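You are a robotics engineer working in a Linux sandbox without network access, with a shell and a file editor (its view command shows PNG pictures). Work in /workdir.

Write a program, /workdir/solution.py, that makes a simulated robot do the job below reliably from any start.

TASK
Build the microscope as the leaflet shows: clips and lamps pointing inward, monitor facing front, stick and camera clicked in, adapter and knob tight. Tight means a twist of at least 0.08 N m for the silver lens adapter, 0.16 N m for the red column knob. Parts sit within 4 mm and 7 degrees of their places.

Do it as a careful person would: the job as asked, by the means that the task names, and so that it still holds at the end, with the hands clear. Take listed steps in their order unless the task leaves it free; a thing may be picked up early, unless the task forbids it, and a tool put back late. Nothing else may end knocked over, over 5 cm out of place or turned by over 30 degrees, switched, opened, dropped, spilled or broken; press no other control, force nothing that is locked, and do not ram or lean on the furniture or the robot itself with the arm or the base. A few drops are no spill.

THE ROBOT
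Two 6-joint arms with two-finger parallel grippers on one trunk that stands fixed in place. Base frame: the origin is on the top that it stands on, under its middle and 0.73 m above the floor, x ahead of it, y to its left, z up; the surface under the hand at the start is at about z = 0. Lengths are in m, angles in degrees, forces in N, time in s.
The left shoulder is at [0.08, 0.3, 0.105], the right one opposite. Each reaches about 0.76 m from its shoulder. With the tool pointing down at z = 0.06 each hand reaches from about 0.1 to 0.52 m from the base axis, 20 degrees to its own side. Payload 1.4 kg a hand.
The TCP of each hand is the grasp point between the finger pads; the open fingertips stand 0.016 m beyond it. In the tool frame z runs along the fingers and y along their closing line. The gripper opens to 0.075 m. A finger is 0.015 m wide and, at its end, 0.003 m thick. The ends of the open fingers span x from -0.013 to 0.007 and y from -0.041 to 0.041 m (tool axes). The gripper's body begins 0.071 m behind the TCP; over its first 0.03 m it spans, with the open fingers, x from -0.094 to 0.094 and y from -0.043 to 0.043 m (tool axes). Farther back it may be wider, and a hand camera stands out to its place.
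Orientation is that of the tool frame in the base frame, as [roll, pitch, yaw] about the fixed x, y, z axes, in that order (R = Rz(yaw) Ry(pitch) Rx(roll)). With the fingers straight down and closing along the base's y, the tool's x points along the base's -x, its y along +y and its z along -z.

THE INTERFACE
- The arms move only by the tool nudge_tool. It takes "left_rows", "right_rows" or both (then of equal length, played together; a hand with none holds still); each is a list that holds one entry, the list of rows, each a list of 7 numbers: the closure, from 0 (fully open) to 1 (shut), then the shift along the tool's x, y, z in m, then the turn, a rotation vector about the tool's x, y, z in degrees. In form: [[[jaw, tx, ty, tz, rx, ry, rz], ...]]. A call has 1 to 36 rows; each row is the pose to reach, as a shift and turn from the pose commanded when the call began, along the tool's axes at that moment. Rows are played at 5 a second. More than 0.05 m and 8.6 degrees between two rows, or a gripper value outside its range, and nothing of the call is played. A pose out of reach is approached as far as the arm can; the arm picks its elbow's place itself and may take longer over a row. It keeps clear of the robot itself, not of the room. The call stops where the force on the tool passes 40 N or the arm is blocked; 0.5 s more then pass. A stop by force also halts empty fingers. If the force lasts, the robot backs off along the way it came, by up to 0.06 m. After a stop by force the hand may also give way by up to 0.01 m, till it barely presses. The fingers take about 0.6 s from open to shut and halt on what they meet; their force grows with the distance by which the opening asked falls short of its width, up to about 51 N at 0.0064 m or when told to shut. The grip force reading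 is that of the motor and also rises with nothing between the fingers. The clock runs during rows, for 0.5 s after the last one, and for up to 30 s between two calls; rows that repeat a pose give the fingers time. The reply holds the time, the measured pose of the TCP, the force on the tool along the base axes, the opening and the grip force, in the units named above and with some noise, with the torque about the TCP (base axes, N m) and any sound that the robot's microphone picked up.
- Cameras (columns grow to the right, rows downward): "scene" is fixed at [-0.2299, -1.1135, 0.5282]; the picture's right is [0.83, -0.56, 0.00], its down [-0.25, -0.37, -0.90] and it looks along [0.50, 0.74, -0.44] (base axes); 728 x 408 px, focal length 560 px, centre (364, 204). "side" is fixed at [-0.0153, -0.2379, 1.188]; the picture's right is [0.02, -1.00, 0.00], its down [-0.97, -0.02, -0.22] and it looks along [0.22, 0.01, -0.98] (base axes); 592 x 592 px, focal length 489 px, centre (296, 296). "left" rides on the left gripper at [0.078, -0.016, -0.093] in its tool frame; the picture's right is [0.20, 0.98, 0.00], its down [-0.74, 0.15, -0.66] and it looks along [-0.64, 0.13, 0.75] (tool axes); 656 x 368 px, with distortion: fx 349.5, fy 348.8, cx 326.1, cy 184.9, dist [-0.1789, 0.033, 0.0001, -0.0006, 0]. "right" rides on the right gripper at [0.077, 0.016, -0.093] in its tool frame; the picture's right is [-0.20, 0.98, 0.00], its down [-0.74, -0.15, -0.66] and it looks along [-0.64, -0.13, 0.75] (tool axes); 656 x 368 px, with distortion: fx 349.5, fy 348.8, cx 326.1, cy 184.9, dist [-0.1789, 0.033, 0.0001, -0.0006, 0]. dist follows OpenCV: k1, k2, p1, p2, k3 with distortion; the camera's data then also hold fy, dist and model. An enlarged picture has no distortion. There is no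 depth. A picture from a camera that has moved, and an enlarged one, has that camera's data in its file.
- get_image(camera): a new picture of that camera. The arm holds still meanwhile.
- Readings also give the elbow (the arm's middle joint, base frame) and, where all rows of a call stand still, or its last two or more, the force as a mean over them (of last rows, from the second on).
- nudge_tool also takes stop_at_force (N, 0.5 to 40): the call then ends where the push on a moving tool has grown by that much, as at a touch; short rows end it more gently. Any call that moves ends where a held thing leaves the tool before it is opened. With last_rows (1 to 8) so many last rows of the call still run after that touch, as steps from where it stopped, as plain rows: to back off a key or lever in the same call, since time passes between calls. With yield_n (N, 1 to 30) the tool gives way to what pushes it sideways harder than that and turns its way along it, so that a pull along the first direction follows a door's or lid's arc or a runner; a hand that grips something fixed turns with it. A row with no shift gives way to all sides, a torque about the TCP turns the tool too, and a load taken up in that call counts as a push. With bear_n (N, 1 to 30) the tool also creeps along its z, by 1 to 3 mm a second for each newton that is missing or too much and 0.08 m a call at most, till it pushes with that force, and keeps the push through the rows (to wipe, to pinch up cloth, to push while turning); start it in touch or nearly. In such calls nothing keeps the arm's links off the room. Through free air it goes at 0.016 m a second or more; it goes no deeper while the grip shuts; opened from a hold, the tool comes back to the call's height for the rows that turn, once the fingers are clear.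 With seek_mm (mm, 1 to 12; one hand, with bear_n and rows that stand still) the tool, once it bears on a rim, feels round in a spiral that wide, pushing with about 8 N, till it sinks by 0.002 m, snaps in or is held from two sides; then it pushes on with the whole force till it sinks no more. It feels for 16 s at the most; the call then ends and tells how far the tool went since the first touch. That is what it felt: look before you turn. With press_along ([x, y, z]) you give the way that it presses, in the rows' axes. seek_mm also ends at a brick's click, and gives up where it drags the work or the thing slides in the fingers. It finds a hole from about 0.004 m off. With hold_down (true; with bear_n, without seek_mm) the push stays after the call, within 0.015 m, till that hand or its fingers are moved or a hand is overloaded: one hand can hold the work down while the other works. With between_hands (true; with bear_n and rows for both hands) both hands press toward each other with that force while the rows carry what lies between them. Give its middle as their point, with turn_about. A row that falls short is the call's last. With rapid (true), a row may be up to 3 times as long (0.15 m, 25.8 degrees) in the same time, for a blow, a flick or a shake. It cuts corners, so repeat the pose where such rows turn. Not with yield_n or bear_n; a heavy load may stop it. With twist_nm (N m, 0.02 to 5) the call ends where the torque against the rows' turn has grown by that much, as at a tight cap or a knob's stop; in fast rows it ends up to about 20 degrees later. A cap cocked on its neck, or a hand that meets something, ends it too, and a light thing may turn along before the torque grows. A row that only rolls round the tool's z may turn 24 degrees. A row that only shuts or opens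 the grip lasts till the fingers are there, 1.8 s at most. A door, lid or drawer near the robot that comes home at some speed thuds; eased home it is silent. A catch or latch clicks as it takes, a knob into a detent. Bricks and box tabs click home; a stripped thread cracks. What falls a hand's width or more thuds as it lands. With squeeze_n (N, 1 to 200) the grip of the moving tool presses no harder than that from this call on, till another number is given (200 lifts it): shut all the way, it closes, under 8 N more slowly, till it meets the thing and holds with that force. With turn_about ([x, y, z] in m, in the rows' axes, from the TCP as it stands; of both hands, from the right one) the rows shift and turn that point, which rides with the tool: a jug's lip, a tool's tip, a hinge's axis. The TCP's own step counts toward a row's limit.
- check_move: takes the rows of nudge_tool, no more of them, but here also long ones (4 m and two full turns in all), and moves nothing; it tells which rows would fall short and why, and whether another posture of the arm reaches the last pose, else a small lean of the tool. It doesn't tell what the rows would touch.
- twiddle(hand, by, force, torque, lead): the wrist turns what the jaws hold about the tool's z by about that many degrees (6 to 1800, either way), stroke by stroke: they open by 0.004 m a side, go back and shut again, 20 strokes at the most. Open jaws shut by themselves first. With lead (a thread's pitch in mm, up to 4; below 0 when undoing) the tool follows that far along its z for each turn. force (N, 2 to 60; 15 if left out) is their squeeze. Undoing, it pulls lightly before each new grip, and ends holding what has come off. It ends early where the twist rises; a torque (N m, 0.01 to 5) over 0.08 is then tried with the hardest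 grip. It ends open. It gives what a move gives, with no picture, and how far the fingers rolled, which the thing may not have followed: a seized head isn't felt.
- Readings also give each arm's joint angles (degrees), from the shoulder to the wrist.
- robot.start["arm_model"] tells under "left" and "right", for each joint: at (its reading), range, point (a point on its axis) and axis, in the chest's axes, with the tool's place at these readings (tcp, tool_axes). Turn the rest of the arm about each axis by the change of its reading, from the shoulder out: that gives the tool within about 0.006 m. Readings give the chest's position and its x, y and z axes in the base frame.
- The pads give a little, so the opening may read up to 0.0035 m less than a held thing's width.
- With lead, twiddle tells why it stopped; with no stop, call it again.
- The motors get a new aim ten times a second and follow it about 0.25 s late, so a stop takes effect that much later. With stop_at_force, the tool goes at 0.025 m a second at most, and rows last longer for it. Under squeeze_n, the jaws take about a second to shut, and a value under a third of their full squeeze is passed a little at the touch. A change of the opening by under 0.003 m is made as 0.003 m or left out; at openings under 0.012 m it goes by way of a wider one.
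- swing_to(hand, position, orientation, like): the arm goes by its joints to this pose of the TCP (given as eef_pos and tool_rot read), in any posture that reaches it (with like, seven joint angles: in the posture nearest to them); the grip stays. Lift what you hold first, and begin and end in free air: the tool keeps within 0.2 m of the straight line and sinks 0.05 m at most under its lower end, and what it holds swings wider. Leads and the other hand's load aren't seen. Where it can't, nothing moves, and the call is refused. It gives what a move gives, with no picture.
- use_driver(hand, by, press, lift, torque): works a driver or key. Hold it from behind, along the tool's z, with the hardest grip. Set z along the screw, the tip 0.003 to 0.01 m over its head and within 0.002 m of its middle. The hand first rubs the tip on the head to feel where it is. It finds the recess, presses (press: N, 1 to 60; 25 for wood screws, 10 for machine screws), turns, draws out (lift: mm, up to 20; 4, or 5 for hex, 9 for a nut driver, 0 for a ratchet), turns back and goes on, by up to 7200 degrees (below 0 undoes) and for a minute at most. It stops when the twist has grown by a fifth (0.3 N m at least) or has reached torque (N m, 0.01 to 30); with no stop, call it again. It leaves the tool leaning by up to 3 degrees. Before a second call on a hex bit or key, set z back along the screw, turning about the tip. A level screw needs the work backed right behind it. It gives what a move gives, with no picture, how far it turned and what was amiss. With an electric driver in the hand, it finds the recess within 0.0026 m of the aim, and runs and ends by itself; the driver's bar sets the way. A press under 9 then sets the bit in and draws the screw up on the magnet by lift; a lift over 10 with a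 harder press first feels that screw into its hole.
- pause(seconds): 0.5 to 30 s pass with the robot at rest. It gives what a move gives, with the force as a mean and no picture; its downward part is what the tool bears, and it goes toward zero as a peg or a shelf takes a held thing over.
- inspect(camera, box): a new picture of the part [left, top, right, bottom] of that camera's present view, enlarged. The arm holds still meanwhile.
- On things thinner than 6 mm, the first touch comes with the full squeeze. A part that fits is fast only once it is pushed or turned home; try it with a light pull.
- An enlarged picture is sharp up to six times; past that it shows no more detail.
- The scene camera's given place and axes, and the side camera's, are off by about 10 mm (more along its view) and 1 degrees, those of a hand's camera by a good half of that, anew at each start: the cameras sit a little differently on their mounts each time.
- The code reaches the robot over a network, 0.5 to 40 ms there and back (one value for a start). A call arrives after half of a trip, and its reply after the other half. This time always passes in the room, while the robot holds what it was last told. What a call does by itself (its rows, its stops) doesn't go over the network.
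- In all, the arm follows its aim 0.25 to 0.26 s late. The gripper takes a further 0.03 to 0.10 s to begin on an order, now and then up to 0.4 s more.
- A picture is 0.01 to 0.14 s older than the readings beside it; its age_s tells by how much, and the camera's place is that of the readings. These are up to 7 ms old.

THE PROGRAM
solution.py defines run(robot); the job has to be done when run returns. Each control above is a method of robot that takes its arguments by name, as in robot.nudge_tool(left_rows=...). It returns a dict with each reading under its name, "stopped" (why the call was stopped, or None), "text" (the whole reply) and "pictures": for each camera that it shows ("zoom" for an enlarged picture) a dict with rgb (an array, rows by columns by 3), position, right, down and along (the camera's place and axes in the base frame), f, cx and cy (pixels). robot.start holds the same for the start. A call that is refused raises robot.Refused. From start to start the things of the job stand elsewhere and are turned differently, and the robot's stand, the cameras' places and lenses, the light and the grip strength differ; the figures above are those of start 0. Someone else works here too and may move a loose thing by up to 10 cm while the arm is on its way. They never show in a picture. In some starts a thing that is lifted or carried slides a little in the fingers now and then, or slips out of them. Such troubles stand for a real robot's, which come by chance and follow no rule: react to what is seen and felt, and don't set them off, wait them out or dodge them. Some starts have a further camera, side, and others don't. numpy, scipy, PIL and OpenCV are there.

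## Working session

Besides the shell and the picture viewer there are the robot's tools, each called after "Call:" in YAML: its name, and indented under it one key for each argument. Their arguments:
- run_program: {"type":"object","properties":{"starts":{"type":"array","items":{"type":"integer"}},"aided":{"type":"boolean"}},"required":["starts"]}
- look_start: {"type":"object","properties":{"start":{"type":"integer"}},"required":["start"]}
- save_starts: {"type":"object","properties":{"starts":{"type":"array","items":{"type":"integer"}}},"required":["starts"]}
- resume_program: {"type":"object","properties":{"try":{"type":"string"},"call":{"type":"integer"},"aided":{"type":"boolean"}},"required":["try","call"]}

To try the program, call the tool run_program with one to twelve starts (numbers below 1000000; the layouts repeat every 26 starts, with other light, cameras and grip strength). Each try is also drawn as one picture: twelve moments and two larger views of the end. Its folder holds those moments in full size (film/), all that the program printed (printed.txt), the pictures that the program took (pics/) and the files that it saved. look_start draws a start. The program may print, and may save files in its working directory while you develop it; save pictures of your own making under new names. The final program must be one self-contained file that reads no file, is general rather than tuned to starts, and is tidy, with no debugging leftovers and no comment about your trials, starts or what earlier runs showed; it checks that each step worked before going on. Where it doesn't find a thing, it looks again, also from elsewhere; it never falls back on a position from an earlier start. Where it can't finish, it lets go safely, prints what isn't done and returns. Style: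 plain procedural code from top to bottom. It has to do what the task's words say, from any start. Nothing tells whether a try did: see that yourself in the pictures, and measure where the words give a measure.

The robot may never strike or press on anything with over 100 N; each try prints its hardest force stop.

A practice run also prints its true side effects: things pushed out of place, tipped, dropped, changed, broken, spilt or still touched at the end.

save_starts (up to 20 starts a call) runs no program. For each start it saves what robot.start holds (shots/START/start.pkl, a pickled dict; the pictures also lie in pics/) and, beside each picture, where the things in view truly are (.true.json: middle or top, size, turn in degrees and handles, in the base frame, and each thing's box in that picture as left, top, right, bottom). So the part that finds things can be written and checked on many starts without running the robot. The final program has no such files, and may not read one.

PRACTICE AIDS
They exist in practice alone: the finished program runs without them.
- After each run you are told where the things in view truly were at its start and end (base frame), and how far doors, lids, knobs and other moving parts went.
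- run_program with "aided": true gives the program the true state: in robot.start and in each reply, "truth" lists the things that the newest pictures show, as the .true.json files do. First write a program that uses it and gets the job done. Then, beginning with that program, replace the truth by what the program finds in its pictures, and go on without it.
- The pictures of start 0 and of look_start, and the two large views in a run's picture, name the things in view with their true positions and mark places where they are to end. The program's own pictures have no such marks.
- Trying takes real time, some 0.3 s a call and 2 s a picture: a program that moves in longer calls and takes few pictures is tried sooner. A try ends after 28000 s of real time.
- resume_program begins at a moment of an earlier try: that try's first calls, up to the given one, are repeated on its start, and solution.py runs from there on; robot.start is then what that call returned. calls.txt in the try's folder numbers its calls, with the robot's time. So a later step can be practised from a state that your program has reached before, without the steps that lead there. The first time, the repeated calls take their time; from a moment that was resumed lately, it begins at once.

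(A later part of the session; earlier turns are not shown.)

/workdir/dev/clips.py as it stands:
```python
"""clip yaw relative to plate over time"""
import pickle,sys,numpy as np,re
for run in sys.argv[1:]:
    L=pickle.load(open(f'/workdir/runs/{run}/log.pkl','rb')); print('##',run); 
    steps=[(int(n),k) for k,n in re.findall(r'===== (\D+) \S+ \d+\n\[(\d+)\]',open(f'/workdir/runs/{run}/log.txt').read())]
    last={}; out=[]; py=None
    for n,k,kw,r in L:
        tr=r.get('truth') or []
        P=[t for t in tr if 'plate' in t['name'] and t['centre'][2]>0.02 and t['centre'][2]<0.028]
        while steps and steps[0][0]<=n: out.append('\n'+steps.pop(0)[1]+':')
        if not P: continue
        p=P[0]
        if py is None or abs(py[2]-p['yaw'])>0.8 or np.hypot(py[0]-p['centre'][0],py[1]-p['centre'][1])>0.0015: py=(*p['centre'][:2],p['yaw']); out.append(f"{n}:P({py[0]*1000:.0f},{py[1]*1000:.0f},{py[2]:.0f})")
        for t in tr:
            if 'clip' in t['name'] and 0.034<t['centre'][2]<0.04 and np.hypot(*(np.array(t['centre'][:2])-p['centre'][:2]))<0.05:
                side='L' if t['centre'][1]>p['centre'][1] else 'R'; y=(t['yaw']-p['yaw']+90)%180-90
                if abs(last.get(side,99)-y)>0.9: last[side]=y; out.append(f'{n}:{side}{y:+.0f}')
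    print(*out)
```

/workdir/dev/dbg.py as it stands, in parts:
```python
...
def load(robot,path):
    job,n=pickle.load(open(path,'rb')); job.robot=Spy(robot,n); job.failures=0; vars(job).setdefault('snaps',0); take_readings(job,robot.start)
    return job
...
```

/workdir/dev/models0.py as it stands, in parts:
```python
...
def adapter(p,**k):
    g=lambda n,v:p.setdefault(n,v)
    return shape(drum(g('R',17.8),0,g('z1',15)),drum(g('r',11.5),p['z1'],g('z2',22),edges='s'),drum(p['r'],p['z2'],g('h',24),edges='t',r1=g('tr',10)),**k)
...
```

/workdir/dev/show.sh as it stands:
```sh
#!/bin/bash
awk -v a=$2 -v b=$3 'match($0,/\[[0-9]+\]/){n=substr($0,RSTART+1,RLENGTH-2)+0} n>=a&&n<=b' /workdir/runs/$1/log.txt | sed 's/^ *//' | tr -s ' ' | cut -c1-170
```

```bash
cd /workdir; cat > dev/thr.py <<'E'
"""adapter turn relative to lens"""
import pickle,sys,numpy as np,re
for run in sys.argv[1:]:
    L=pickle.load(open(f'/workdir/runs/{run}/log.pkl','rb')); txt=open(f'/workdir/runs/{run}/log.txt').read()
    a=int(re.search(r'\[(\d+)\] saved held9',txt).group(1)); b=int(re.search(r'\[(\d+)\] saved before10',txt).group(1))
    tw={int(n):float(t) for n,t in re.findall(r'\[(\d+)\] twist (\S+)',txt)}
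    out=[]; last=None; rel=0; ly=0; k=0
    for n,kk,kw,r in L:
        if not a<n<b: continue
        tr=r.get('truth') or []; A=[t for t in tr if 'adapter' in t['name']]; Z=[t for t in tr if 'zoom' in t['name']]
        if not(A and Z): continue
        A,Z=A[0],Z[0]; cur=np.array([A['yaw'],Z['yaw']])
        if last is not None:
            d=(cur-last+180)%360-180; rel+=d[0]-d[1]; ly+=d[1]
        last=cur
        if n in tw and (n+1 not in tw or n-1 not in tw): out.append(f"{n}:rel{-rel:.0f} L{-ly:.0f} dz{(A['centre'][2]-Z['centre'][2])*1000:.0f} t{A['tilt']}/{Z['tilt']} {tw[n]:.2f} |")
    print('##',run,*out)
E
python3 dev/thr.py 032_start8 032_start27 032_start7 032_start6 032_start36 032_start44 | fold -w 200
```

```text
## 032_start8 463:rel39 L-0 dz55 t2/2 0.07 | 464:rel73 L-0 dz55 t2/2 0.07 | 469:rel72 L39 dz54 t1/1 0.07 | 472:rel73 L123 dz54 t2/2 0.09 | 477:rel72 L166 dz54 t2/2 0.10 | 480:rel73 L251 dz54 t2/2 0.11
 | 485:rel110 L255 dz54 t2/2 0.06 | 488:rel194 L256 dz54 t2/2 0.11 | 493:rel231 L259 dz54 t2/2 0.07 | 496:rel294 L281 dz53 t2/2 0.13 | 501:rel294 L326 dz54 t2/2 0.10 | 504:rel294 L411 dz54 t2/2 0.11 |
 509:rel294 L451 dz54 t2/2 0.07 | 516:rel321 L509 dz54 t2/2 0.17 | 521:rel320 L518 dz54 t2/2 0.16 | 536:rel320 L635 dz54 t2/2 0.22 | 541:rel321 L636 dz54 t2/2 0.18 | 552:rel320 L724 dz54 t2/2 0.21 |
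## 032_start27 761:rel36 L4 dz54 t2/2 0.08 | 762:rel71 L4 dz54 t2/2 0.07 | 767:rel72 L43 dz54 t2/2 0.18 | 770:rel83 L133 dz54 t2/2 0.12 | 775:rel122 L134 dz54 t2/2 0.10 | 778:rel221 L135 dz54 t1/2 0.0
6 | 783:rel221 L179 dz54 t2/2 0.12 | 786:rel220 L280 dz54 t1/1 0.07 | 791:rel241 L301 dz54 t2/2 0.14 | 794:rel253 L389 dz54 t1/1 0.09 | 799:rel293 L390 dz54 t2/2 0.08 | 804:rel331 L453 dz54 t2/2 0.11 
| 809:rel330 L466 dz54 t2/2 0.20 | 814:rel331 L505 dz54 t2/2 0.23 |
## 032_start7 486:rel40 L-0 dz57 t2/2 0.09 | 487:rel69 L1 dz57 t3/2 0.08 | 492:rel110 L4 dz54 t2/2 0.05 | 495:rel193 L6 dz54 t4/4 0.08 | 500:rel221 L10 dz54 t2/2 0.12 | 503:rel298 L18 dz54 t4/4 0.11 |
 508:rel328 L22 dz54 t1/1 0.07 | 511:rel408 L27 dz54 t4/4 0.09 | 516:rel445 L23 dz54 t3/2 0.08 | 519:rel530 L23 dz54 t5/4 0.06 | 524:rel551 L29 dz54 t3/3 0.04 | 527:rel635 L29 dz53 t5/4 0.07 | 532:rel
652 L30 dz53 t2/2 0.06 | 539:rel731 L36 dz53 t3/3 0.09 | 544:rel735 L42 dz53 t2/2 0.12 | 559:rel851 L42 dz52 t3/3 0.09 | 564:rel866 L31 dz53 t2/2 0.12 | 579:rel981 L32 dz52 t3/3 0.13 | 584:rel988 L36 
dz53 t3/3 0.01 | 599:rel1105 L36 dz52 t2/2 0.09 | 604:rel1104 L38 dz52 t2/2 0.12 | 611:rel1132 L66 dz52 t3/3 0.21 |
## 032_start6 533:rel33 L-1 dz54 t2/2 0.09 | 534:rel68 L-1 dz54 t2/2 0.09 | 539:rel108 L2 dz54 t1/1 0.09 | 541:rel184 L6 dz54 t2/2 0.07 | 546:rel222 L11 dz54 t2/2 0.10 | 548:rel300 L13 dz53 t2/2 0.09 
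| 553:rel337 L26 dz54 t2/2 -0.04 | 555:rel416 L27 dz53 t3/3 0.10 | 560:rel450 L30 dz54 t1/2 0.10 | 562:rel526 L34 dz53 t2/2 0.09 | 567:rel563 L37 dz53 t2/2 0.06 | 569:rel643 L37 dz53 t2/2 0.08 | 574:r
el674 L43 dz53 t2/2 0.09 | 580:rel754 L43 dz53 t2/2 0.07 | 585:rel763 L46 dz53 t2/2 0.09 | 599:rel875 L46 dz52 t2/2 0.04 | 604:rel884 L49 dz52 t2/2 0.07 | 618:rel996 L50 dz52 t2/2 0.06 | 623:rel1029 L
35 dz52 t2/2 0.03 | 632:rel1073 L63 dz52 t2/2 0.20 |
## 032_start36 609:rel39 L-0 dz54 t2/2 0.09 | 610:rel74 L-0 dz54 t2/2 0.07 | 615:rel116 L-11 dz54 t2/2 0.06 | 618:rel206 L-11 dz54 t2/2 0.08 | 623:rel242 L-8 dz54 t2/2 0.07 | 626:rel331 L-7 dz54 t2/2 
0.03 | 631:rel368 L-7 dz54 t2/2 0.08 | 634:rel457 L-6 dz53 t1/1 0.05 | 639:rel491 L-3 dz53 t2/2 0.06 | 642:rel581 L-3 dz53 t1/1 0.04 | 647:rel614 L-5 dz53 t1/1 0.05 | 650:rel703 L-5 dz53 t2/2 0.08 | 6
55:rel745 L2 dz53 t2/2 0.07 | 667:rel835 L2 dz53 t2/2 0.06 | 672:rel835 L-1 dz53 t2/2 0.08 | 688:rel957 L-1 dz52 t2/2 0.08 | 693:rel967 L-6 dz52 t2/2 0.04 | 709:rel1079 L3 dz52 t2/2 0.19 |
## 032_start44 542:rel39 L-0 dz54 t2/2 0.05 | 543:rel74 L-0 dz54 t2/2 0.07 | 548:rel112 L1 dz54 t2/2 0.08 | 551:rel207 L2 dz54 t3/2 0.09 | 556:rel244 L3 dz54 t3/3 0.10 | 559:rel339 L3 dz54 t3/3 0.06 |
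 564:rel379 L8 dz53 t2/2 0.06 | 567:rel473 L9 dz53 t3/3 0.04 | 572:rel511 L6 dz53 t2/2 0.05 | 575:rel607 L6 dz53 t3/2 0.06 | 580:rel640 L10 dz53 t2/2 0.08 | 583:rel735 L10 dz53 t3/3 0.08 | 588:rel766 
L19 dz53 t2/2 0.09 | 600:rel862 L19 dz52 t2/2 0.04 | 605:rel868 L20 dz53 t2/2 0.05 | 621:rel995 L20 dz52 t2/2 0.07 | 626:rel1003 L19 dz52 t2/2 0.06 | 638:rel1080 L37 dz52 t2/2 0.19 |
```

```bash
cd /workdir; cat > dev/thr2.py <<'E'
import pickle,sys,numpy as np,re
for run in sys.argv[1:]:
    L=pickle.load(open(f'/workdir/runs/{run}/log.pkl','rb')); txt=open(f'/workdir/runs/{run}/log.txt').read()
    a=int(re.search(r'\[(\d+)\] saved held9',txt).group(1)); tw=[int(n) for n in re.findall(r'\[(\d+)\] twist',txt)]
    out=[]
    for n,kk,kw,r in L:
        if not tw[0]-5<n<tw[2]+1 or kk!='nudge_tool': continue
        tr=r.get('truth') or []; A=[t for t in tr if 'adapter' in t['name']]; Z=[t for t in tr if 'zoom' in t['name']]
        if not(A and Z): continue
        A,Z=A[0],Z[0]; d=(np.array(A['centre'])-Z['centre'])*1000
        out.append(f"{n}:{d[0]:.0f},{d[1]:.0f},{d[2]:.0f} t{A['tilt']}/{Z['tilt']} {r.get('heard') or ''}|")
    print('##',run,*out)
    print('   ',re.search(r'PLAN adapter.*',txt).group(0),[l for l in re.findall(r'\[(\d+)\] load True (.*)',txt) if a<int(l[0])<tw[0]][-1][1],[l[1] for l in re.findall(r'\[(\d+)\] . (?:adapter|lens) (.*)',txt) if a<int(l[0])<tw[0]][-3:])
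print(A)
E
python3 dev/thr2.py 032_start8 032_start27 032_start7 032_start6 032_start36 032_start44 028_start1 028_start4 028_start5 028_start20| tr -s ' '
```

```text
## 032_start8 460:-1,0,56 t2/2 | 461:-1,0,54 t2/2 | 462:-1,0,54 t2/2 | 463:-2,0,55 t2/2 | 464:-2,1,55 t2/2 | 465:-2,0,54 t2/2 | 466:-1,0,54 t2/2 | 467:-1,0,54 t2/2 | 468:-1,0,54 t1/2 | 469:-2,0,54 t1/1 |
 PLAN adapter 0.02 r+12 [ 1.4 -0.1 -2. 0. 0. -0. ] ['0.52 d=[-0.1 0.3 0.2 0.3 0. 0. ] err=[ 1.6 -1.6 0.3] tilt=[-1.7 0. ] yaw=0.0', '0.53 d=[-0.1 0.4 0.3 0.4 0. 0. ] err=[ 1.4 -1.7 0.4] tilt=[-1.6 0.1] yaw=0.0', '0.40 d=[ 1.7 -1. 0.4 -0.1 0. 0. ] err=[ 3.4 -1.7 1. ] tilt=[-1.8 0.1] yaw=0.0']
## 032_start27 758:-2,1,58 t2/2 | 759:-2,0,54 t1/1 | 760:-2,-1,54 t1/1 | 761:-2,0,54 t2/2 | 762:-2,0,54 t2/2 | 763:-2,0,54 t2/2 | 764:-2,0,54 t2/2 | 765:-2,0,54 t2/2 | 766:-1,0,55 t1/1 | 767:-1,0,54 t2/2 |
 PLAN adapter 0.04 l+30 [-1.3 0. -0.3 -0. -0. 0. ] ['0.48 d=[ 0. 0.6 0.2 0.4 -0. 0. ] err=[ 1.5 -1.2 0.4] tilt=[-1.7 -0.1] yaw=0.0', '0.48 d=[ 0. 0.7 0.2 0.4 -0. 0. ] err=[ 1.4 -1.1 0.4] tilt=[-1.6 -0.1] yaw=0.0', '0.46 d=[-0.1 -0.9 0.5 -0.1 0. -0. ] err=[ 1.9 -1.1 1. ] tilt=[-1.8 0. ] yaw=0.0']
## 032_start7 483:-5,1,58 t1/2 | 484:-6,3,58 t1/2 | 485:-6,3,58 t1/2 | 486:-4,4,57 t2/2 | 487:-2,2,57 t3/2 | 488:-2,2,57 t3/2 | 489:-3,-1,54 t3/3 | 490:-2,0,54 t2/2 | 491:-1,0,55 t1/1 | 492:-2,0,54 t2/2 |
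 PLAN adapter 0.02 r+18 [-1. 0.3 0. 0. -0.3 -0. ] ['0.51 d=[ 0.3 -0.3 -0.7 0.5 0. 0. ] err=[1.6 0.8 0.2] tilt=[-1.3 0.1] yaw=0.0', '0.51 d=[ 0.3 -0.3 -0.7 0.6 0. 0. ] err=[1.7 0.8 0.1] tilt=[-1.3 0.1] yaw=0.0', '0.45 d=[ 0.8 -0.3 0.6 -0.1 -0. 0. ] err=[2.2 1.2 1.1] tilt=[-1.9 0. ] yaw=0.0']
## 032_start6 530:-3,0,58 t2/2 | 531:-1,0,54 t1/2 | 532:-1,0,54 t1/1 | 533:-1,1,54 t2/2 | 534:-1,1,54 t2/2 | 535:-1,1,54 t2/2 | 536:-1,1,54 t2/2 | 537:-1,1,54 t2/2 | 538:-1,1,55 t1/1 | 539:-1,0,54 t1/1 |
 PLAN adapter 0.02 r+18 [ 1.6 0.1 -0.7 0. 0.3 -0. ] ['0.53 d=[ 0.1 -0.6 0. -0.1 0. -0. ] err=[ 2.6 -0.5 -0.1] tilt=[-2.2 0.2] yaw=0.0', '0.53 d=[ 0. -0.6 0. -0.1 0. -0. ] err=[ 2.6 -0.5 -0.2] tilt=[-2.2 0.2] yaw=0.0', '0.45 d=[ 1.3 -1.3 0.8 -0.2 -0. 0. ] err=[ 2.8 -0.3 1.4] tilt=[-2. 0.] yaw=0.0']
## 032_start36 606:-1,2,58 t2/2 | 607:-1,1,55 t1/1 | 608:-1,1,54 t1/1 | 609:-2,0,54 t2/2 | 610:-2,0,54 t2/2 | 611:-2,0,54 t2/2 | 612:-2,0,54 t2/2 | 613:-2,0,54 t2/2 | 614:-1,0,54 t2/2 | 615:-2,1,54 t2/2 |
 PLAN adapter 0.02 r+12 [ 0.5 -0.1 -1.9 0. -0.9 -0. ] ['0.60 d=[-0.1 -0.2 0.4 0.1 0. 0. ] err=[1.3 0.9 0.4] tilt=[-1.6 0.2] yaw=0.0', '0.61 d=[-0.1 -0.2 0.4 0. 0. 0. ] err=[1.3 0.9 0.5] tilt=[-1.6 0.2] yaw=0.0', '0.50 d=[ 1.2 -1. 1. -0.1 -0.2 0. ] err=[2.2 1.5 1.5] tilt=[-1.8 -0.2] yaw=0.0']
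## 032_start44 539:-2,0,58 t2/2 | 540:-1,1,55 t2/2 | 541:-1,1,54 t2/2 | 542:-1,0,54 t2/2 | 543:-1,0,54 t2/2 | 544:-1,0,54 t2/2 | 545:-1,1,54 t2/2 | 546:-1,1,54 t2/2 | 547:-2,0,54 t2/2 | 548:-2,0,54 t2/2 |
 PLAN adapter 0.01 r+12 [ 1.2 0.1 -1.4 0.1 -0.8 -0. ] ['0.55 d=[ 0.1 0.3 0.5 -0.4 0.1 -0. ] err=[1.4 1. 0.5] tilt=[-2.1 -0.2] yaw=0.0', '0.56 d=[ 0.1 0.4 0.6 -0.5 0. -0. ] err=[1.3 0.9 0.7] tilt=[-2.2 -0.2] yaw=0.0', '0.51 d=[ 0.5 1.6 1. 0.2 -0.1 0. ] err=[2.5 0.5 1.5] tilt=[-1.9 -0.1] yaw=0.0']
## 028_start1 953:-1,2,58 t2/2 | 954:-2,3,58 t1/2 | 955:-2,3,58 t1/2 | 956:0,1,57 t2/2 | 957:-1,0,54 t2/2 | 958:-1,0,54 t1/1 | 959:-1,0,54 t2/2 | 960:-1,0,54 t2/2 | 961:-2,1,55 t3/2 | 962:-2,1,55 t2/2 |
 PLAN adapter 0.04 l+30 [-2.4 0.2 -0.1 0. -0.8 -0. ] ['0.36 d=[ 0.2 -0.1 0.2 0.1 0. 0. ] err=[ 1.7 -0.5 0. ] tilt=[-2.2 0.1] yaw=0.0', '0.35 d=[ 0.2 -0.2 0.2 0.1 0. 0. ] err=[ 1.7 -0.5 0. ] tilt=[-2.1 0.1] yaw=0.0', '0.44 d=[ 1.1 -0.6 0.4 -0.1 0. 0.1] err=[2.4 0.3 0.9] tilt=[-1.9 0.1] yaw=0.0']
## 028_start4 468:-2,1,58 t1/2 | 469:-5,1,58 t1/2 | 470:-5,1,59 t1/2 | 471:-3,2,58 t2/2 | 472:-1,-1,54 t2/2 | 473:-1,-1,54 t2/2 | 474:-1,0,54 t2/2 | 475:-1,0,54 t2/2 | 476:-1,-1,55 t2/2 | 477:-2,-1,55 t3/3 |
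 PLAN adapter 0.02 r+18 [ 2.7 -0. -1.6 0. 0.5 -0. ] ['0.59 d=[-0. 0. -0.5 0.3 0. 0. ] err=[ 1.8 -0.5 -0. ] tilt=[-1.4 -0.3] yaw=0.0', '0.60 d=[-0.1 -0. -0.7 0.5 0. 0. ] err=[ 1.9 -0.5 -0.2] tilt=[-1.2 -0.3] yaw=0.0', '0.53 d=[ 0.3 -0.8 0.8 -0.1 -0. 0. ] err=[ 2.3 -0.6 1.3] tilt=[-1.9 0. ] yaw=0.0']
## 028_start5 406:-3,0,58 t2/2 | 407:-2,0,55 t1/1 | 408:-2,0,54 t1/1 | 409:-2,0,54 t2/2 | 410:-2,0,54 t2/2 | 411:-2,0,54 t2/2 | 412:-2,0,54 t2/2 | 413:-2,0,54 t2/2 | 414:-1,1,54 t2/2 | 415:-1,1,54 t2/2 |
 PLAN adapter 0.01 r+12 [-0.2 0.2 0.6 0. -0.5 -0. ] ['0.60 d=[ 0.2 -0.1 -0.4 -0.4 0. 0. ] err=[ 1.4 0.6 -0.5] tilt=[-2.3 -0.4] yaw=0.0', '0.54 d=[ 0.1 0.1 -0.5 1.4 -0. 0. ] err=[ 1.2 0.5 -0.6] tilt=[-0.7 0.5] yaw=0.0', '0.50 d=[ 1.2 -1.5 0.6 -0.2 -0.2 0. ] err=[ 1.4 -0.2 1.1] tilt=[-2. -0.2] yaw=0.0']
## 028_start20 460:-2,2,58 t2/2 | 461:-1,1,55 t2/2 | 462:-1,1,55 t2/2 | 463:-1,0,54 t1/1 | 464:-1,0,54 t1/1 | 465:-1,0,54 t1/1 | 466:-1,0,54 t2/2 | 467:-1,0,54 t2/2 | 468:-1,0,55 t1/1 | 469:-1,0,54 t1/1 |
 PLAN adapter 0.01 r+12 [-1. -0. -0.8 -0. -1. 0. ] ['0.61 d=[ 0. -0.4 -0.4 0. -0. -0. ] err=[0.2 0.9 0.5] tilt=[-2.2 -0.2] yaw=0.0', '0.62 d=[-0. -0.7 -0.6 -0.1 -0. -0. ] err=[0.4 1. 0.4] tilt=[-2.3 -0.2] yaw=0.0', '0.56 d=[ 1.5 -0.5 0.4 -0.2 -0.2 0.1] err=[1.2 1.8 0.9] tilt=[-2. -0.2] yaw=0.0']
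{'name': 'silver lens adapter', 'centre': [0.289, -0.069, 0.166], 'size': [0.036, 0.036, 0.024], 'yaw': -89.0, 'tilt': 1, 'foot_top_z': [0.154, 0.179]}
```

```bash
cd /workdir; python3 dev/clips.py 032_start6 032_start7 032_start36 032_start44 032_start8 032_start27 | grep -v ": $" | cut -c1-330; grep -h "CLIP" runs/032_start*/log.txt | awk '{print $5, $NF}' | sed 's/yaw=//' | awk '{printf "%s/%s ", $1, -$2}'; echo; sh dev/show.sh 032_start6 180 225 | grep -v "err=.*yaw=-\?[0-9][0-9]\+\.\| base " | cut -c1-150
```

```text
## 032_start6

plate: 132:P(240,-320,-91) 
clip: 188:R+2 203:P(240,-320,-90) 231:R+1 236:R+3 248:L-85 249:L+76 250:L+75 264:L+34 265:L+0 266:L-1 278:R+2 280:R+0 
long sleeve: 436:R+1 
focus arm: 465:R+0 
adapter: 531:R+1 582:L-2 622:R+2 
short sleeve: 726:L-3 
bracket: 794:L-2 
knob: 916:L-3 928:L-2 950:L-3 952:L-2 
monitor:
## 032_start7

plate: 162:P(240,-320,89) 
clip: 189:L+1 192:L+0 
clip: 216:R+40 236:R+42 238:R+4 239:R+3 250:R+2 252:R+0 
adapter: 489:P(240,-320,90) 489:L-1 489:R-1 490:R-2 497:L-2 497:R+0 505:L-3 521:R+2 523:L-4 529:R+3 601:L-5 638:L-6 640:L+0 641:L+1 642:L+2 
camera: 701:L+4 701:R+2 711:L+2 711:R+4 712:P(242,-320,90) 712:L-1 712:R+5 728:L+0 728:R+0 732:R-7 733:R-11 745:R+0 
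monitor:
## 032_start36

plate: 177:P(290,-69,-91) 
clip: 212:L+0 
clip: 248:R-1 249:R-2 269:R+3 271:R+6 273:P(290,-70,-90) 273:R+7 273:L-1 291:R+3 293:R-3 294:R-4 307:R-11 309:R-8 324:R-9 326:R-1 
adapter: 630:R-3 630:L-2 671:R-4 671:L-1 
monitor:
## 032_start44

plate: 140:P(290,-70,-91) 
clip: 165:L+1 167:L+0 
clip: 195:R-2 200:P(290,-70,-90) 200:R-3 
adapter: 577:L+1 579:L+2 579:R-4 
monitor:
## 032_start8

plate: 128:P(240,-320,89) 
clip: 154:L-1 156:L-2 158:P(240,-320,90) 158:L-3 
clip: 190:R-2 210:L-1 212:L+1 
monitor:
## 032_start27

plate: 137:P(240,180,-91) 
clip: 174:L-10 175:L-9 
clip: 202:R-1 206:P(240,180,-90) 206:R-2 206:L-10 207:R+1 220:L+0 
monitor:
-10.0/-10 -0.1/0 0.9/1 -0.1/0 1.0/1 0.2/0 1.7/1 0.4/0 1.4/1 -0.9/-0.9 -2.7/-2.9 6.8/7.1 -3.0/-3.9 -8.1/-7.9 -1.1/-0.9 -1.2/-0.9 -4.0/-3.9 -1.5/-0.9 -3.8/-3.9 -1.5/-0.9 -3.5/-3.9 -0.5/0.2 -2.5/-2.8 1.9/2.2 -4.0/-3.8 1.7/2.2 -2.8/-3.8 0.9/2.2 -3.0/-3.8 35.9/-115.2 59.2/-159.2 59.9/-167.2 59.9/133.8 75.2/74.8 2.6/2.8 0.6/-0.2 -2.8/-2.2 2.8/1.8 -2.9/-2.2 2.2/1.8 -3.3/-2.2 2.4/1.8 -1.4/-0.9 39.2/39.1 2.7/2.1 -1.4/-0.9 -5.2/-4.9 -6.4/-4.9 1.3/2.1 3.0/3.1 -1.5/-0.9 6.1/5.1 -10.9/-10.9 0.3/0.1 -1.3/0.1 0.5/0.1 -2.6/-3.2 0.1/0.8 -1.3/-2.2 0.4/0.8 -1.5/-2.2 -0.1/0.8 -1.3/-2.2 0.3/0.8 -1.2/-2.2 
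[183] r first clip 0.45 d=[ 0.2 0.4 -0.2 0.1 -0.2 0. ] err=[ 1.5 -0.9 -0.8] tilt=[-0. -0.2] yaw=-0.7
[183] r first clip 0.47 d=[ 0.8 0.6 -0.6 1.2 -2.1 0. ] err=[ 1.3 -0.4 -1.2] tilt=[ 1.1 -2.1] yaw=-0.7
[183] load True [-0.5 0.2 0.9 0. -0.4 -0. ]
[186] wiped [-0.6 0.6 4.9 0.3 0.3 -0.5] [-0.9, 0.8, 0.4] q [ 15. -32. 61. -35. 23. -106.]
[187] engage True [-1.2 2.3 -7.8 0.9 1.1 -0.4]
[188] to -1.5 [-0.6 1.1 -0.5 0.4 1. -0.5] [-0.5, -0.8, 0.1]
[189] slide_home True [-0.5 2. -1.6 0.6 1. -0.4]
[194] r first clip 0.71 d=[0.4 0.2 0.1 0.2 0.2 0.9] err=[ 1.6 -1.4 0.2] tilt=[0.1 0.1] yaw=0.1
[194] r first clip 0.72 d=[0.4 0.1 0.1 0.1 0.2 1. ] err=[ 1.6 -1.4 0.2] tilt=[-0. 0.1] yaw=0.3
[194] on parent first clip [0.4 0.2 0.1 0.2 0.2 0.9]
[194] GAP first clip 0.16 err=[ 1.6 -1.8 -0. ] tilt=[0. 0.] yaw=-0.8
[194] clear_view right ('second clip',) 0.83
[204] load True [-1.3 0.1 0. -0. -0.4 -0. ]
[204] close_on r tool [ 239.92 -278.54 49.57] q [ 25. -5. 41. -28. 6. -48.] F [-0.6, 1.2, 3.8] M [0.02, 0.08, -0.02] open 13.3 t 405.9
[208] turned second clip 35.9
[208] clear_view right ('second clip',) 0.83
[218] load True [ 1. -0. -0.1 0. 0.3 -0. ]
[218] close_on r tool [ 237.4 -277.96 49.23] q [ 0. -33. 57. -44. -19. -41.] F [-0.6, -2.4, 2.4] M [0.06, 0.06, 0.01] open 12.9 t 435.4
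[219] right hand out of reach, approached as far as the arm can: row 10 (row 10: the arm would meet the robot's body; short by 0.001 m and 3.0 degrees
[222] turned second clip 59.2
[222] clear_view right ('second clip',) 0.83
```

```bash
cd /workdir; grep "^first clip\|^second clip" runs/032_start*/log.txt | tr -s ' ' | cut -c1-150; sh dev/show.sh 032_start6 136 170 | grep -v " base " | cut -c1-150 | head -50;  sh dev/show.sh 032_start7 194 222 | grep -v " base " | cut -c1-150 | head -30; sh dev/show.sh 032_start27 157 180 | grep -v " base " | cut -c1-150 | head -30
```

```text
runs/032_start27/log.txt:first clip [ 93.47 456.55 -0.22 -0.04 0.01 -80.69] err=[ 0.4 0.3 -0.2] tilt=[0. 0.] yaw=-0.7
runs/032_start27/log.txt:second clip [ 149.94 516.84 -0.03 -0.03 0.01 -117.45] err=[ 0.2 -1. -0. ] tilt=[0. 0.] yaw=2.5
runs/032_start36/log.txt:first clip [122. 245.09 -0.19 -0.05 0.05 -90.88] err=[ 0.8 0.7 -0.2] tilt=[0.1 0. ] yaw=0.1
runs/032_start36/log.txt:second clip [244.72 177.02 -0.26 -0.06 0.04 -59.06] err=[-0.2 0.4 -0.3] tilt=[0.1 0. ] yaw=-1.1
runs/032_start44/log.txt:first clip [ 184.49 243.4 -0.23 0.03 0. -125.56] err=[ 1. 0.1 -0.2] tilt=[-0. -0.] yaw=-0.6
runs/032_start44/log.txt:second clip [240.18 266.37 -0.22 -0.04 -0.02 -76.79] err=[ 0.9 -0.7 -0.2] tilt=[0. 0.] yaw=-0.8
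runs/032_start6/log.txt:first clip [296.81 41.29 0.08 -0.01 -0.02 -57.27] err=[1.7 1.5 0.1] tilt=[-0. 0.] yaw=1.7
runs/032_start6/log.txt:second clip [184.06 13.06 0.18 0.03 0.01 29.04] err=[0.4 0.8 0.2] tilt=[ 0. -0.] yaw=112.0
runs/032_start7/log.txt:first clip [146.73 25.61 -0.33 -0. -0.02 -67.71] err=[ 1. 1. -0.3] tilt=[-0. 0.] yaw=0.3
runs/032_start7/log.txt:second clip [280.95 37.06 -0.26 -0.04 0.01 -78.47] err=[ 0.5 1. -0.3] tilt=[0. 0.] yaw=-1.5
runs/032_start8/log.txt:first clip [222.35 58.74 -0.21 -0.02 0.01 -90.67] err=[ 1.4 -0.7 -0.2] tilt=[0. 0.] yaw=-0.7
runs/032_start8/log.txt:second clip [ 264.55 -93.22 -0.11 0. 0.02 -124.25] err=[ 0.2 -0.7 -0.1] tilt=[ 0. -0.] yaw=-0.2
runs/032_start9/log.txt:first clip [313.41 30.05 -0.01 -0.01 0. -57.52] err=[ 2.6 0.5 -0. ] tilt=[0. 0.] yaw=-0.5
runs/032_start9/log.txt:second clip [181.2 13.63 -0.04 -0.03 -0.02 -72.83] err=[ 0.2 0.6 -0. ] tilt=[0. 0.] yaw=2.2
[138] r plate 0.84 d=[ 0.6 0. -0.5 0.2 -0. -0.6] err=[ 0.5 -2.5 -0.1] tilt=[-0.3 0.2] yaw=0.5
[138] on parent plate [ 0.6 0. -0.5 0.2 -0. -0.6]
[138] GAP plate 0.28 err=[ 0.6 -1.2 -0. ] tilt=[0. 0.] yaw=1.2
===== clip 316.2 397
[138] saved before1
[138] PLAN second clip 0.02 r+18
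[141] r second clip 0.59 d=[-1.3 -1.3 0.3 -0. 0. -0. ] err=[-0.1 -1.1 0.5] tilt=[ 0. -0.] yaw=112.0
[143] r second clip 0.61 d=[-0. -0.6 -0.2 0. 0. 0.4] err=[ 0.2 -1.6 0.3] tilt=[ 0.1 -0. ] yaw=112.4
[147] r second clip 0.65 d=[ 1.4 0.1 -0.1 -0. 0. -0. ] err=[ 0.8 -1.6 1. ] tilt=[0.2 0.1] yaw=114.3
[147] r second clip 0.61 d=[ 1. 0.1 0. 0. 1.6 -0. ] err=[ 0.4 -1.8 1.1] tilt=[1.6 0.9] yaw=114.3
[147] load True [-1.3 0.1 0.5 0. 0. -0. ]
[147] close_on r tool [181.11 8.04 20.15] q [ 70. 13. 24. -51. 11. 39.] F [0.2, -0.3, 3.3] M [-0.04, -0.08, 0.0] open 12.9 t 330.1
[149] r second clip 0.72 d=[-0.1 -0.1 0.1 0. 0.1 0. ] err=[ 0.5 -2.2 0.9] tilt=[0.7 0.7] yaw=114.2
[149] r second clip 0.72 d=[-0.1 -0.1 0.1 0. 0.1 0. ] err=[ 0.5 -2.2 0.9] tilt=[0.7 0.7] yaw=114.2
[149] load True [-1.3 -0.1 0.4 -0. 0.1 -0. ]
[149] saved held1
[151] r second clip 0.65 d=[ 0.7 -0.1 0.6 0. -0.2 -0. ] err=[ 1. -2. 0.9] tilt=[-0.3 -0.1] yaw=114.0
[151] r second clip 0.65 d=[ 0.7 -0.1 0.6 0. -0.2 -0. ] err=[ 1. -2. 0.9] tilt=[-0.3 -0.1] yaw=114.0
[151] load True [-2. -0.1 0.1 -0. -0.1 0. ]
[155] r second clip 0.65 d=[ 0. -0.1 -0.2 -0. 0. -0. ] err=[ 0.2 -1.6 1.1] tilt=[-0.4 -0.1] yaw=114.3
[155] r second clip 0.65 d=[ 0. -0.1 -0.2 -0. 0. -0. ] err=[ 0.2 -1.6 1.1] tilt=[-0.4 -0.1] yaw=114.3
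[155] load True [-2. -0.1 0.3 0. -0. 0. ]
[158] wiped [-1.1 1.5 3.8 0.3 0.4 -0.9] [-2.2, -1.4, -1.7] q [ 13. -16. 44. -23. 17. 105.]
[159] engage True [-0.9 1.8 -8.3 0.3 0.8 -1. ]
[160] to -1.5 [ 0.5 2.1 0.4 0.4 0.4 -0.9] [0.0, -1.1, 5.1]
[161] slide_home True [ 0.2 2.3 0.4 0.4 0.5 -1. ]
[166] r second clip 0.58 d=[-0.5 -0.3 0.4 -0.1 -0. -0. ] err=[ 0.2 -1.5 0.7] tilt=[0.1 0. ] yaw=115.2
[166] r second clip 0.60 d=[-0.8 -0.2 0.7 -0.1 0.1 0.1] err=[ 0.3 -1.2 0.9] tilt=[ 0.1 -0. ] yaw=115.3
[166] on parent second clip [-0.5 -0.3 0.4 -0.1 -0. -0. ]
[166] GAP second clip 0.24 err=[ 1.1 -1.4 -0. ] tilt=[0. 0.] yaw=115.2
===== clip 353.0 453
[166] saved before2
[166] PLAN first clip 0.47 r-24
[168] r first clip 0.60 d=[-0.3 -4.7 0.5 -0.1 0. -1.1] err=[-2.4 -0.8 0.6] tilt=[0.1 0. ] yaw=0.7
[170] r first clip 0.60 d=[ 1.5 0.9 0.3 0.1 0.1 -0.1] err=[-0.8 -1.6 0.8] tilt=[-0. -0.1] yaw=0.6
[195] r first clip 0.63 d=[ 0.3 0. -0.6 0.2 0. -0.4] err=[ 0.2 0.8 -0.5] tilt=[-0.2 0. ] yaw=0.5
[195] r first clip 0.66 d=[ 0.1 0. -0.8 0.6 0.3 -0.8] err=[ 0.2 0.9 -0.8] tilt=[-0.6 -0.3] yaw=0.1
[195] on parent first clip [ 0.3 0. -0.6 0.2 0. -0.4]
[195] GAP first clip 0.2 err=[-0.2 1.2 -0. ] tilt=[0. 0.] yaw=0.9
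===== clip 415.3 463
[195] saved before2
[195] PLAN second clip 0.58 r+18
[197] r second clip 0.72 d=[ 0.3 0.4 -1. 0. -0. 1.5] err=[ 0.9 0.7 -1.2] tilt=[-0. 0.1] yaw=0.0
[199] r second clip 0.71 d=[-0.6 -0.6 -0.3 -0.1 0. -0.7] err=[ 0.2 1.1 -1.6] tilt=[0.1 0.1] yaw=-0.6
[204] r second clip 0.09 d=[ 1. 1.9 -2.7 0.4 -0.2 0. ] err=[-4.6 2.4 -5.8] tilt=[-0.4 0.1] yaw=-40.7
[204] r second clip 0.34 d=[ 4.4 8.4 1.9 1.9 -1.1 0. ] err=[ 2.4 0.5 -1.1] tilt=[-2.1 0.7] yaw=-40.7
[204] load True [-0. -0.4 -0. -0. 0. 0. ]
[204] close_on r tool [286.09 36.6 17.99] q [ 56. 33. -4. -23. -18. -108.] F [-1.3, -1.0, -0.7] M [-0.01, 0.02, -0.05] open 12.7 t 426.3
[206] r second clip 0.41 d=[-0.2 0.4 -0. 0.1 -0.1 0.1] err=[ 2.4 -1. -0.6] tilt=[-1.6 1.6] yaw=-40.5
[206] r second clip 0.41 d=[-0. 0.7 0.2 0.3 -0.2 0.1] err=[ 2.7 -1.1 -0.4] tilt=[-1.8 1.7] yaw=-40.5
[206] load True [ 0.2 -0.4 -0. -0.1 0.2 -0. ]
[206] PLAN second clip 0.18 r+20
[206] saved held2
[209] r second clip 0.44 d=[-0.4 -0.8 -0.3 -0.2 0.1 -0. ] err=[-1. -0.7 0.4] tilt=[-1. 0.3] yaw=-40.8
[209] r second clip 0.44 d=[-0.4 -0.8 -0.4 -0.2 0.1 -0. ] err=[-0.9 -0.8 0.3] tilt=[-1. 0.3] yaw=-40.8
[209] load True [-0.4 0.1 0.5 0. -0.1 0. ]
[212] r second clip 0.44 d=[-0.1 -0.3 -0.4 -0.1 0. -0. ] err=[-0.7 -0.7 0. ] tilt=[0.3 0. ] yaw=-41.2
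[212] r second clip 0.44 d=[-0.1 -0.4 -0.4 -0.1 0.1 -0. ] err=[-0.6 -0.7 -0. ] tilt=[0.2 0.1] yaw=-41.2
[212] load True [-0.5 0.1 1. 0. -0.2 0. ]
[215] wiped [ 0.4 1. 4.5 0.3 0.2 -0.6] [-2.0, -0.8, -0.8] q [-21. -27. 51. -43. 3. 9.]
[216] engage True [-0.4 0.6 -8.1 0.2 0.5 -0.9]
[217] to -1.5 [ 0.2 0.4 -0.3 0.2 0.5 -0.9] [-1.1, 0.2, 4.8]
[218] slide_home True [-0.4 0.1 -0.3 0.3 0.6 -1. ]
[157] found again first clip [102. 550. -0. 0. 0. -80.] err=[ 0.4 2.1 -0.3] tilt=[ 0. -0.] yaw=-0.6
[157] PLAN second clip 0.10 l+24
[160] l second clip 0.70 d=[-1.5 0.5 0.4 0. 0.1 -2.2] err=[1.4 0.1 0.3] tilt=[-0. -0.1] yaw=0.3
[162] l second clip 0.72 d=[ 0.2 1.2 -0. 0. -0. -0.2] err=[ 2.3 -0.7 0.3] tilt=[-0. -0.1] yaw=0.2
[165] l second clip 0.30 d=[ 0.4 -1. -0. -0.4 -0.2 0. ] err=[ 3.7 -0.2 -0.2] tilt=[ 0.4 -0. ] yaw=9.0
[165] l second clip 0.39 d=[ 1.8 -3. 1.1 -1.2 -0.7 0. ] err=[ 1.3 -0.5 1. ] tilt=[ 1.3 -0.1] yaw=9.0
[165] load True [ 2.4 -0. -2.3 -0. 1.4 0. ]
[165] close_on l tool [147.24 516.44 18.49] q [ 75. -7. 45. -45. 23. 74.] F [-0.4, -0.6, 3.5] M [-0.05, 0.05, -0.05] open 13.9 t 380.5
[167] l second clip 0.41 d=[ 0.2 -0.6 0.6 -0.2 -0. -0. ] err=[ 0.9 -1.1 1.7] tilt=[1.7 0.4] yaw=8.9
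[167] l second clip 0.41 d=[ 0.3 -0.7 0.6 -0.2 -0.1 -0. ] err=[ 0.8 -1.1 1.8] tilt=[1.8 0.4] yaw=8.9
[167] load True [-0. 0.1 -0. -0. 0. 0. ]
[167] PLAN second clip 0.01 l+26
[167] saved held1
[169] l second clip 0.51 d=[-0. 0.1 -0.3 -0.2 -0.2 0.1] err=[ 0.2 -0.8 0.9] tilt=[0.2 0.5] yaw=9.0
[169] l second clip 0.52 d=[-0. 0.2 -0.3 -0.2 -0.2 0.1] err=[ 0.3 -0.8 0.8] tilt=[0.2 0.5] yaw=9.0
[169] load True [-0. -0. 0.4 0. 0.2 -0.1]
[172] wiped [-0. 0.5 7.7 0. 0.3 -0.7] [1.0, -2.4, 0.7] q [-31. -25. 50. -38. -22. -58.]
[173] engage True [-0.7 0.8 -5.5 0. 0.3 -1.1]
[174] to -1.5 [ 1. 1. 0.6 -0. 0.4 -0.9] [-2.2, 0.5, 4.8]
[175] slide_home True [ 0.7 0.9 0.3 -0.2 0.5 -1. ]
[180] l second clip 0.47 d=[ 0.2 0.8 0. -0. -0.2 -0. ] err=[ 0.6 -0.8 0.6] tilt=[-0. 0.2] yaw=9.9
[180] l second clip 0.73 d=[-0.2 1. -0.2 -0.5 0.8 -9.6] err=[ 0.8 -0.4 0.4] tilt=[ 0.3 -0.7] yaw=0.3
[180] on parent second clip [-0.2 1. -0.2 -0.5 0.8 -9.6]
[180] GAP second clip 0.34 err=[-0.4 -0.8 0. ] tilt=[0. 0.] yaw=10.0
===== clip 401.2 469
[180] saved before2
[180] PLAN first clip 0.03 l+24
```

```bash
cd /workdir; ls; ls runs | tail -20; wc -l src/*.py dev/micro.py; cat solution.py
```

```text
dev
pics
runs
shots
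solution.py
src
start0
tmp
023_start0
024_start0
025_start0
026_start0
027_start10
028_start1
028_start20
028_start4
028_start5
029_start5
030_start5
031_start1
032_start11
032_start27
032_start36
032_start44
032_start6
032_start7
032_start8
032_start9
    86 src/10_head.py
    90 src/20_shapes.py
   147 src/30_kit.py
   187 src/40_arm.py
   159 src/50_move.py
   169 src/60_sight.py
   368 src/70_look.py
   238 src/80_plan.py
   402 src/90_hands.py
   142 src/95_build.py
  1988 dev/micro.py
  3976 total
import sys; sys.path.insert(0,'/workdir/dev')
from dbg import *
def run(robot): full(robot)
```

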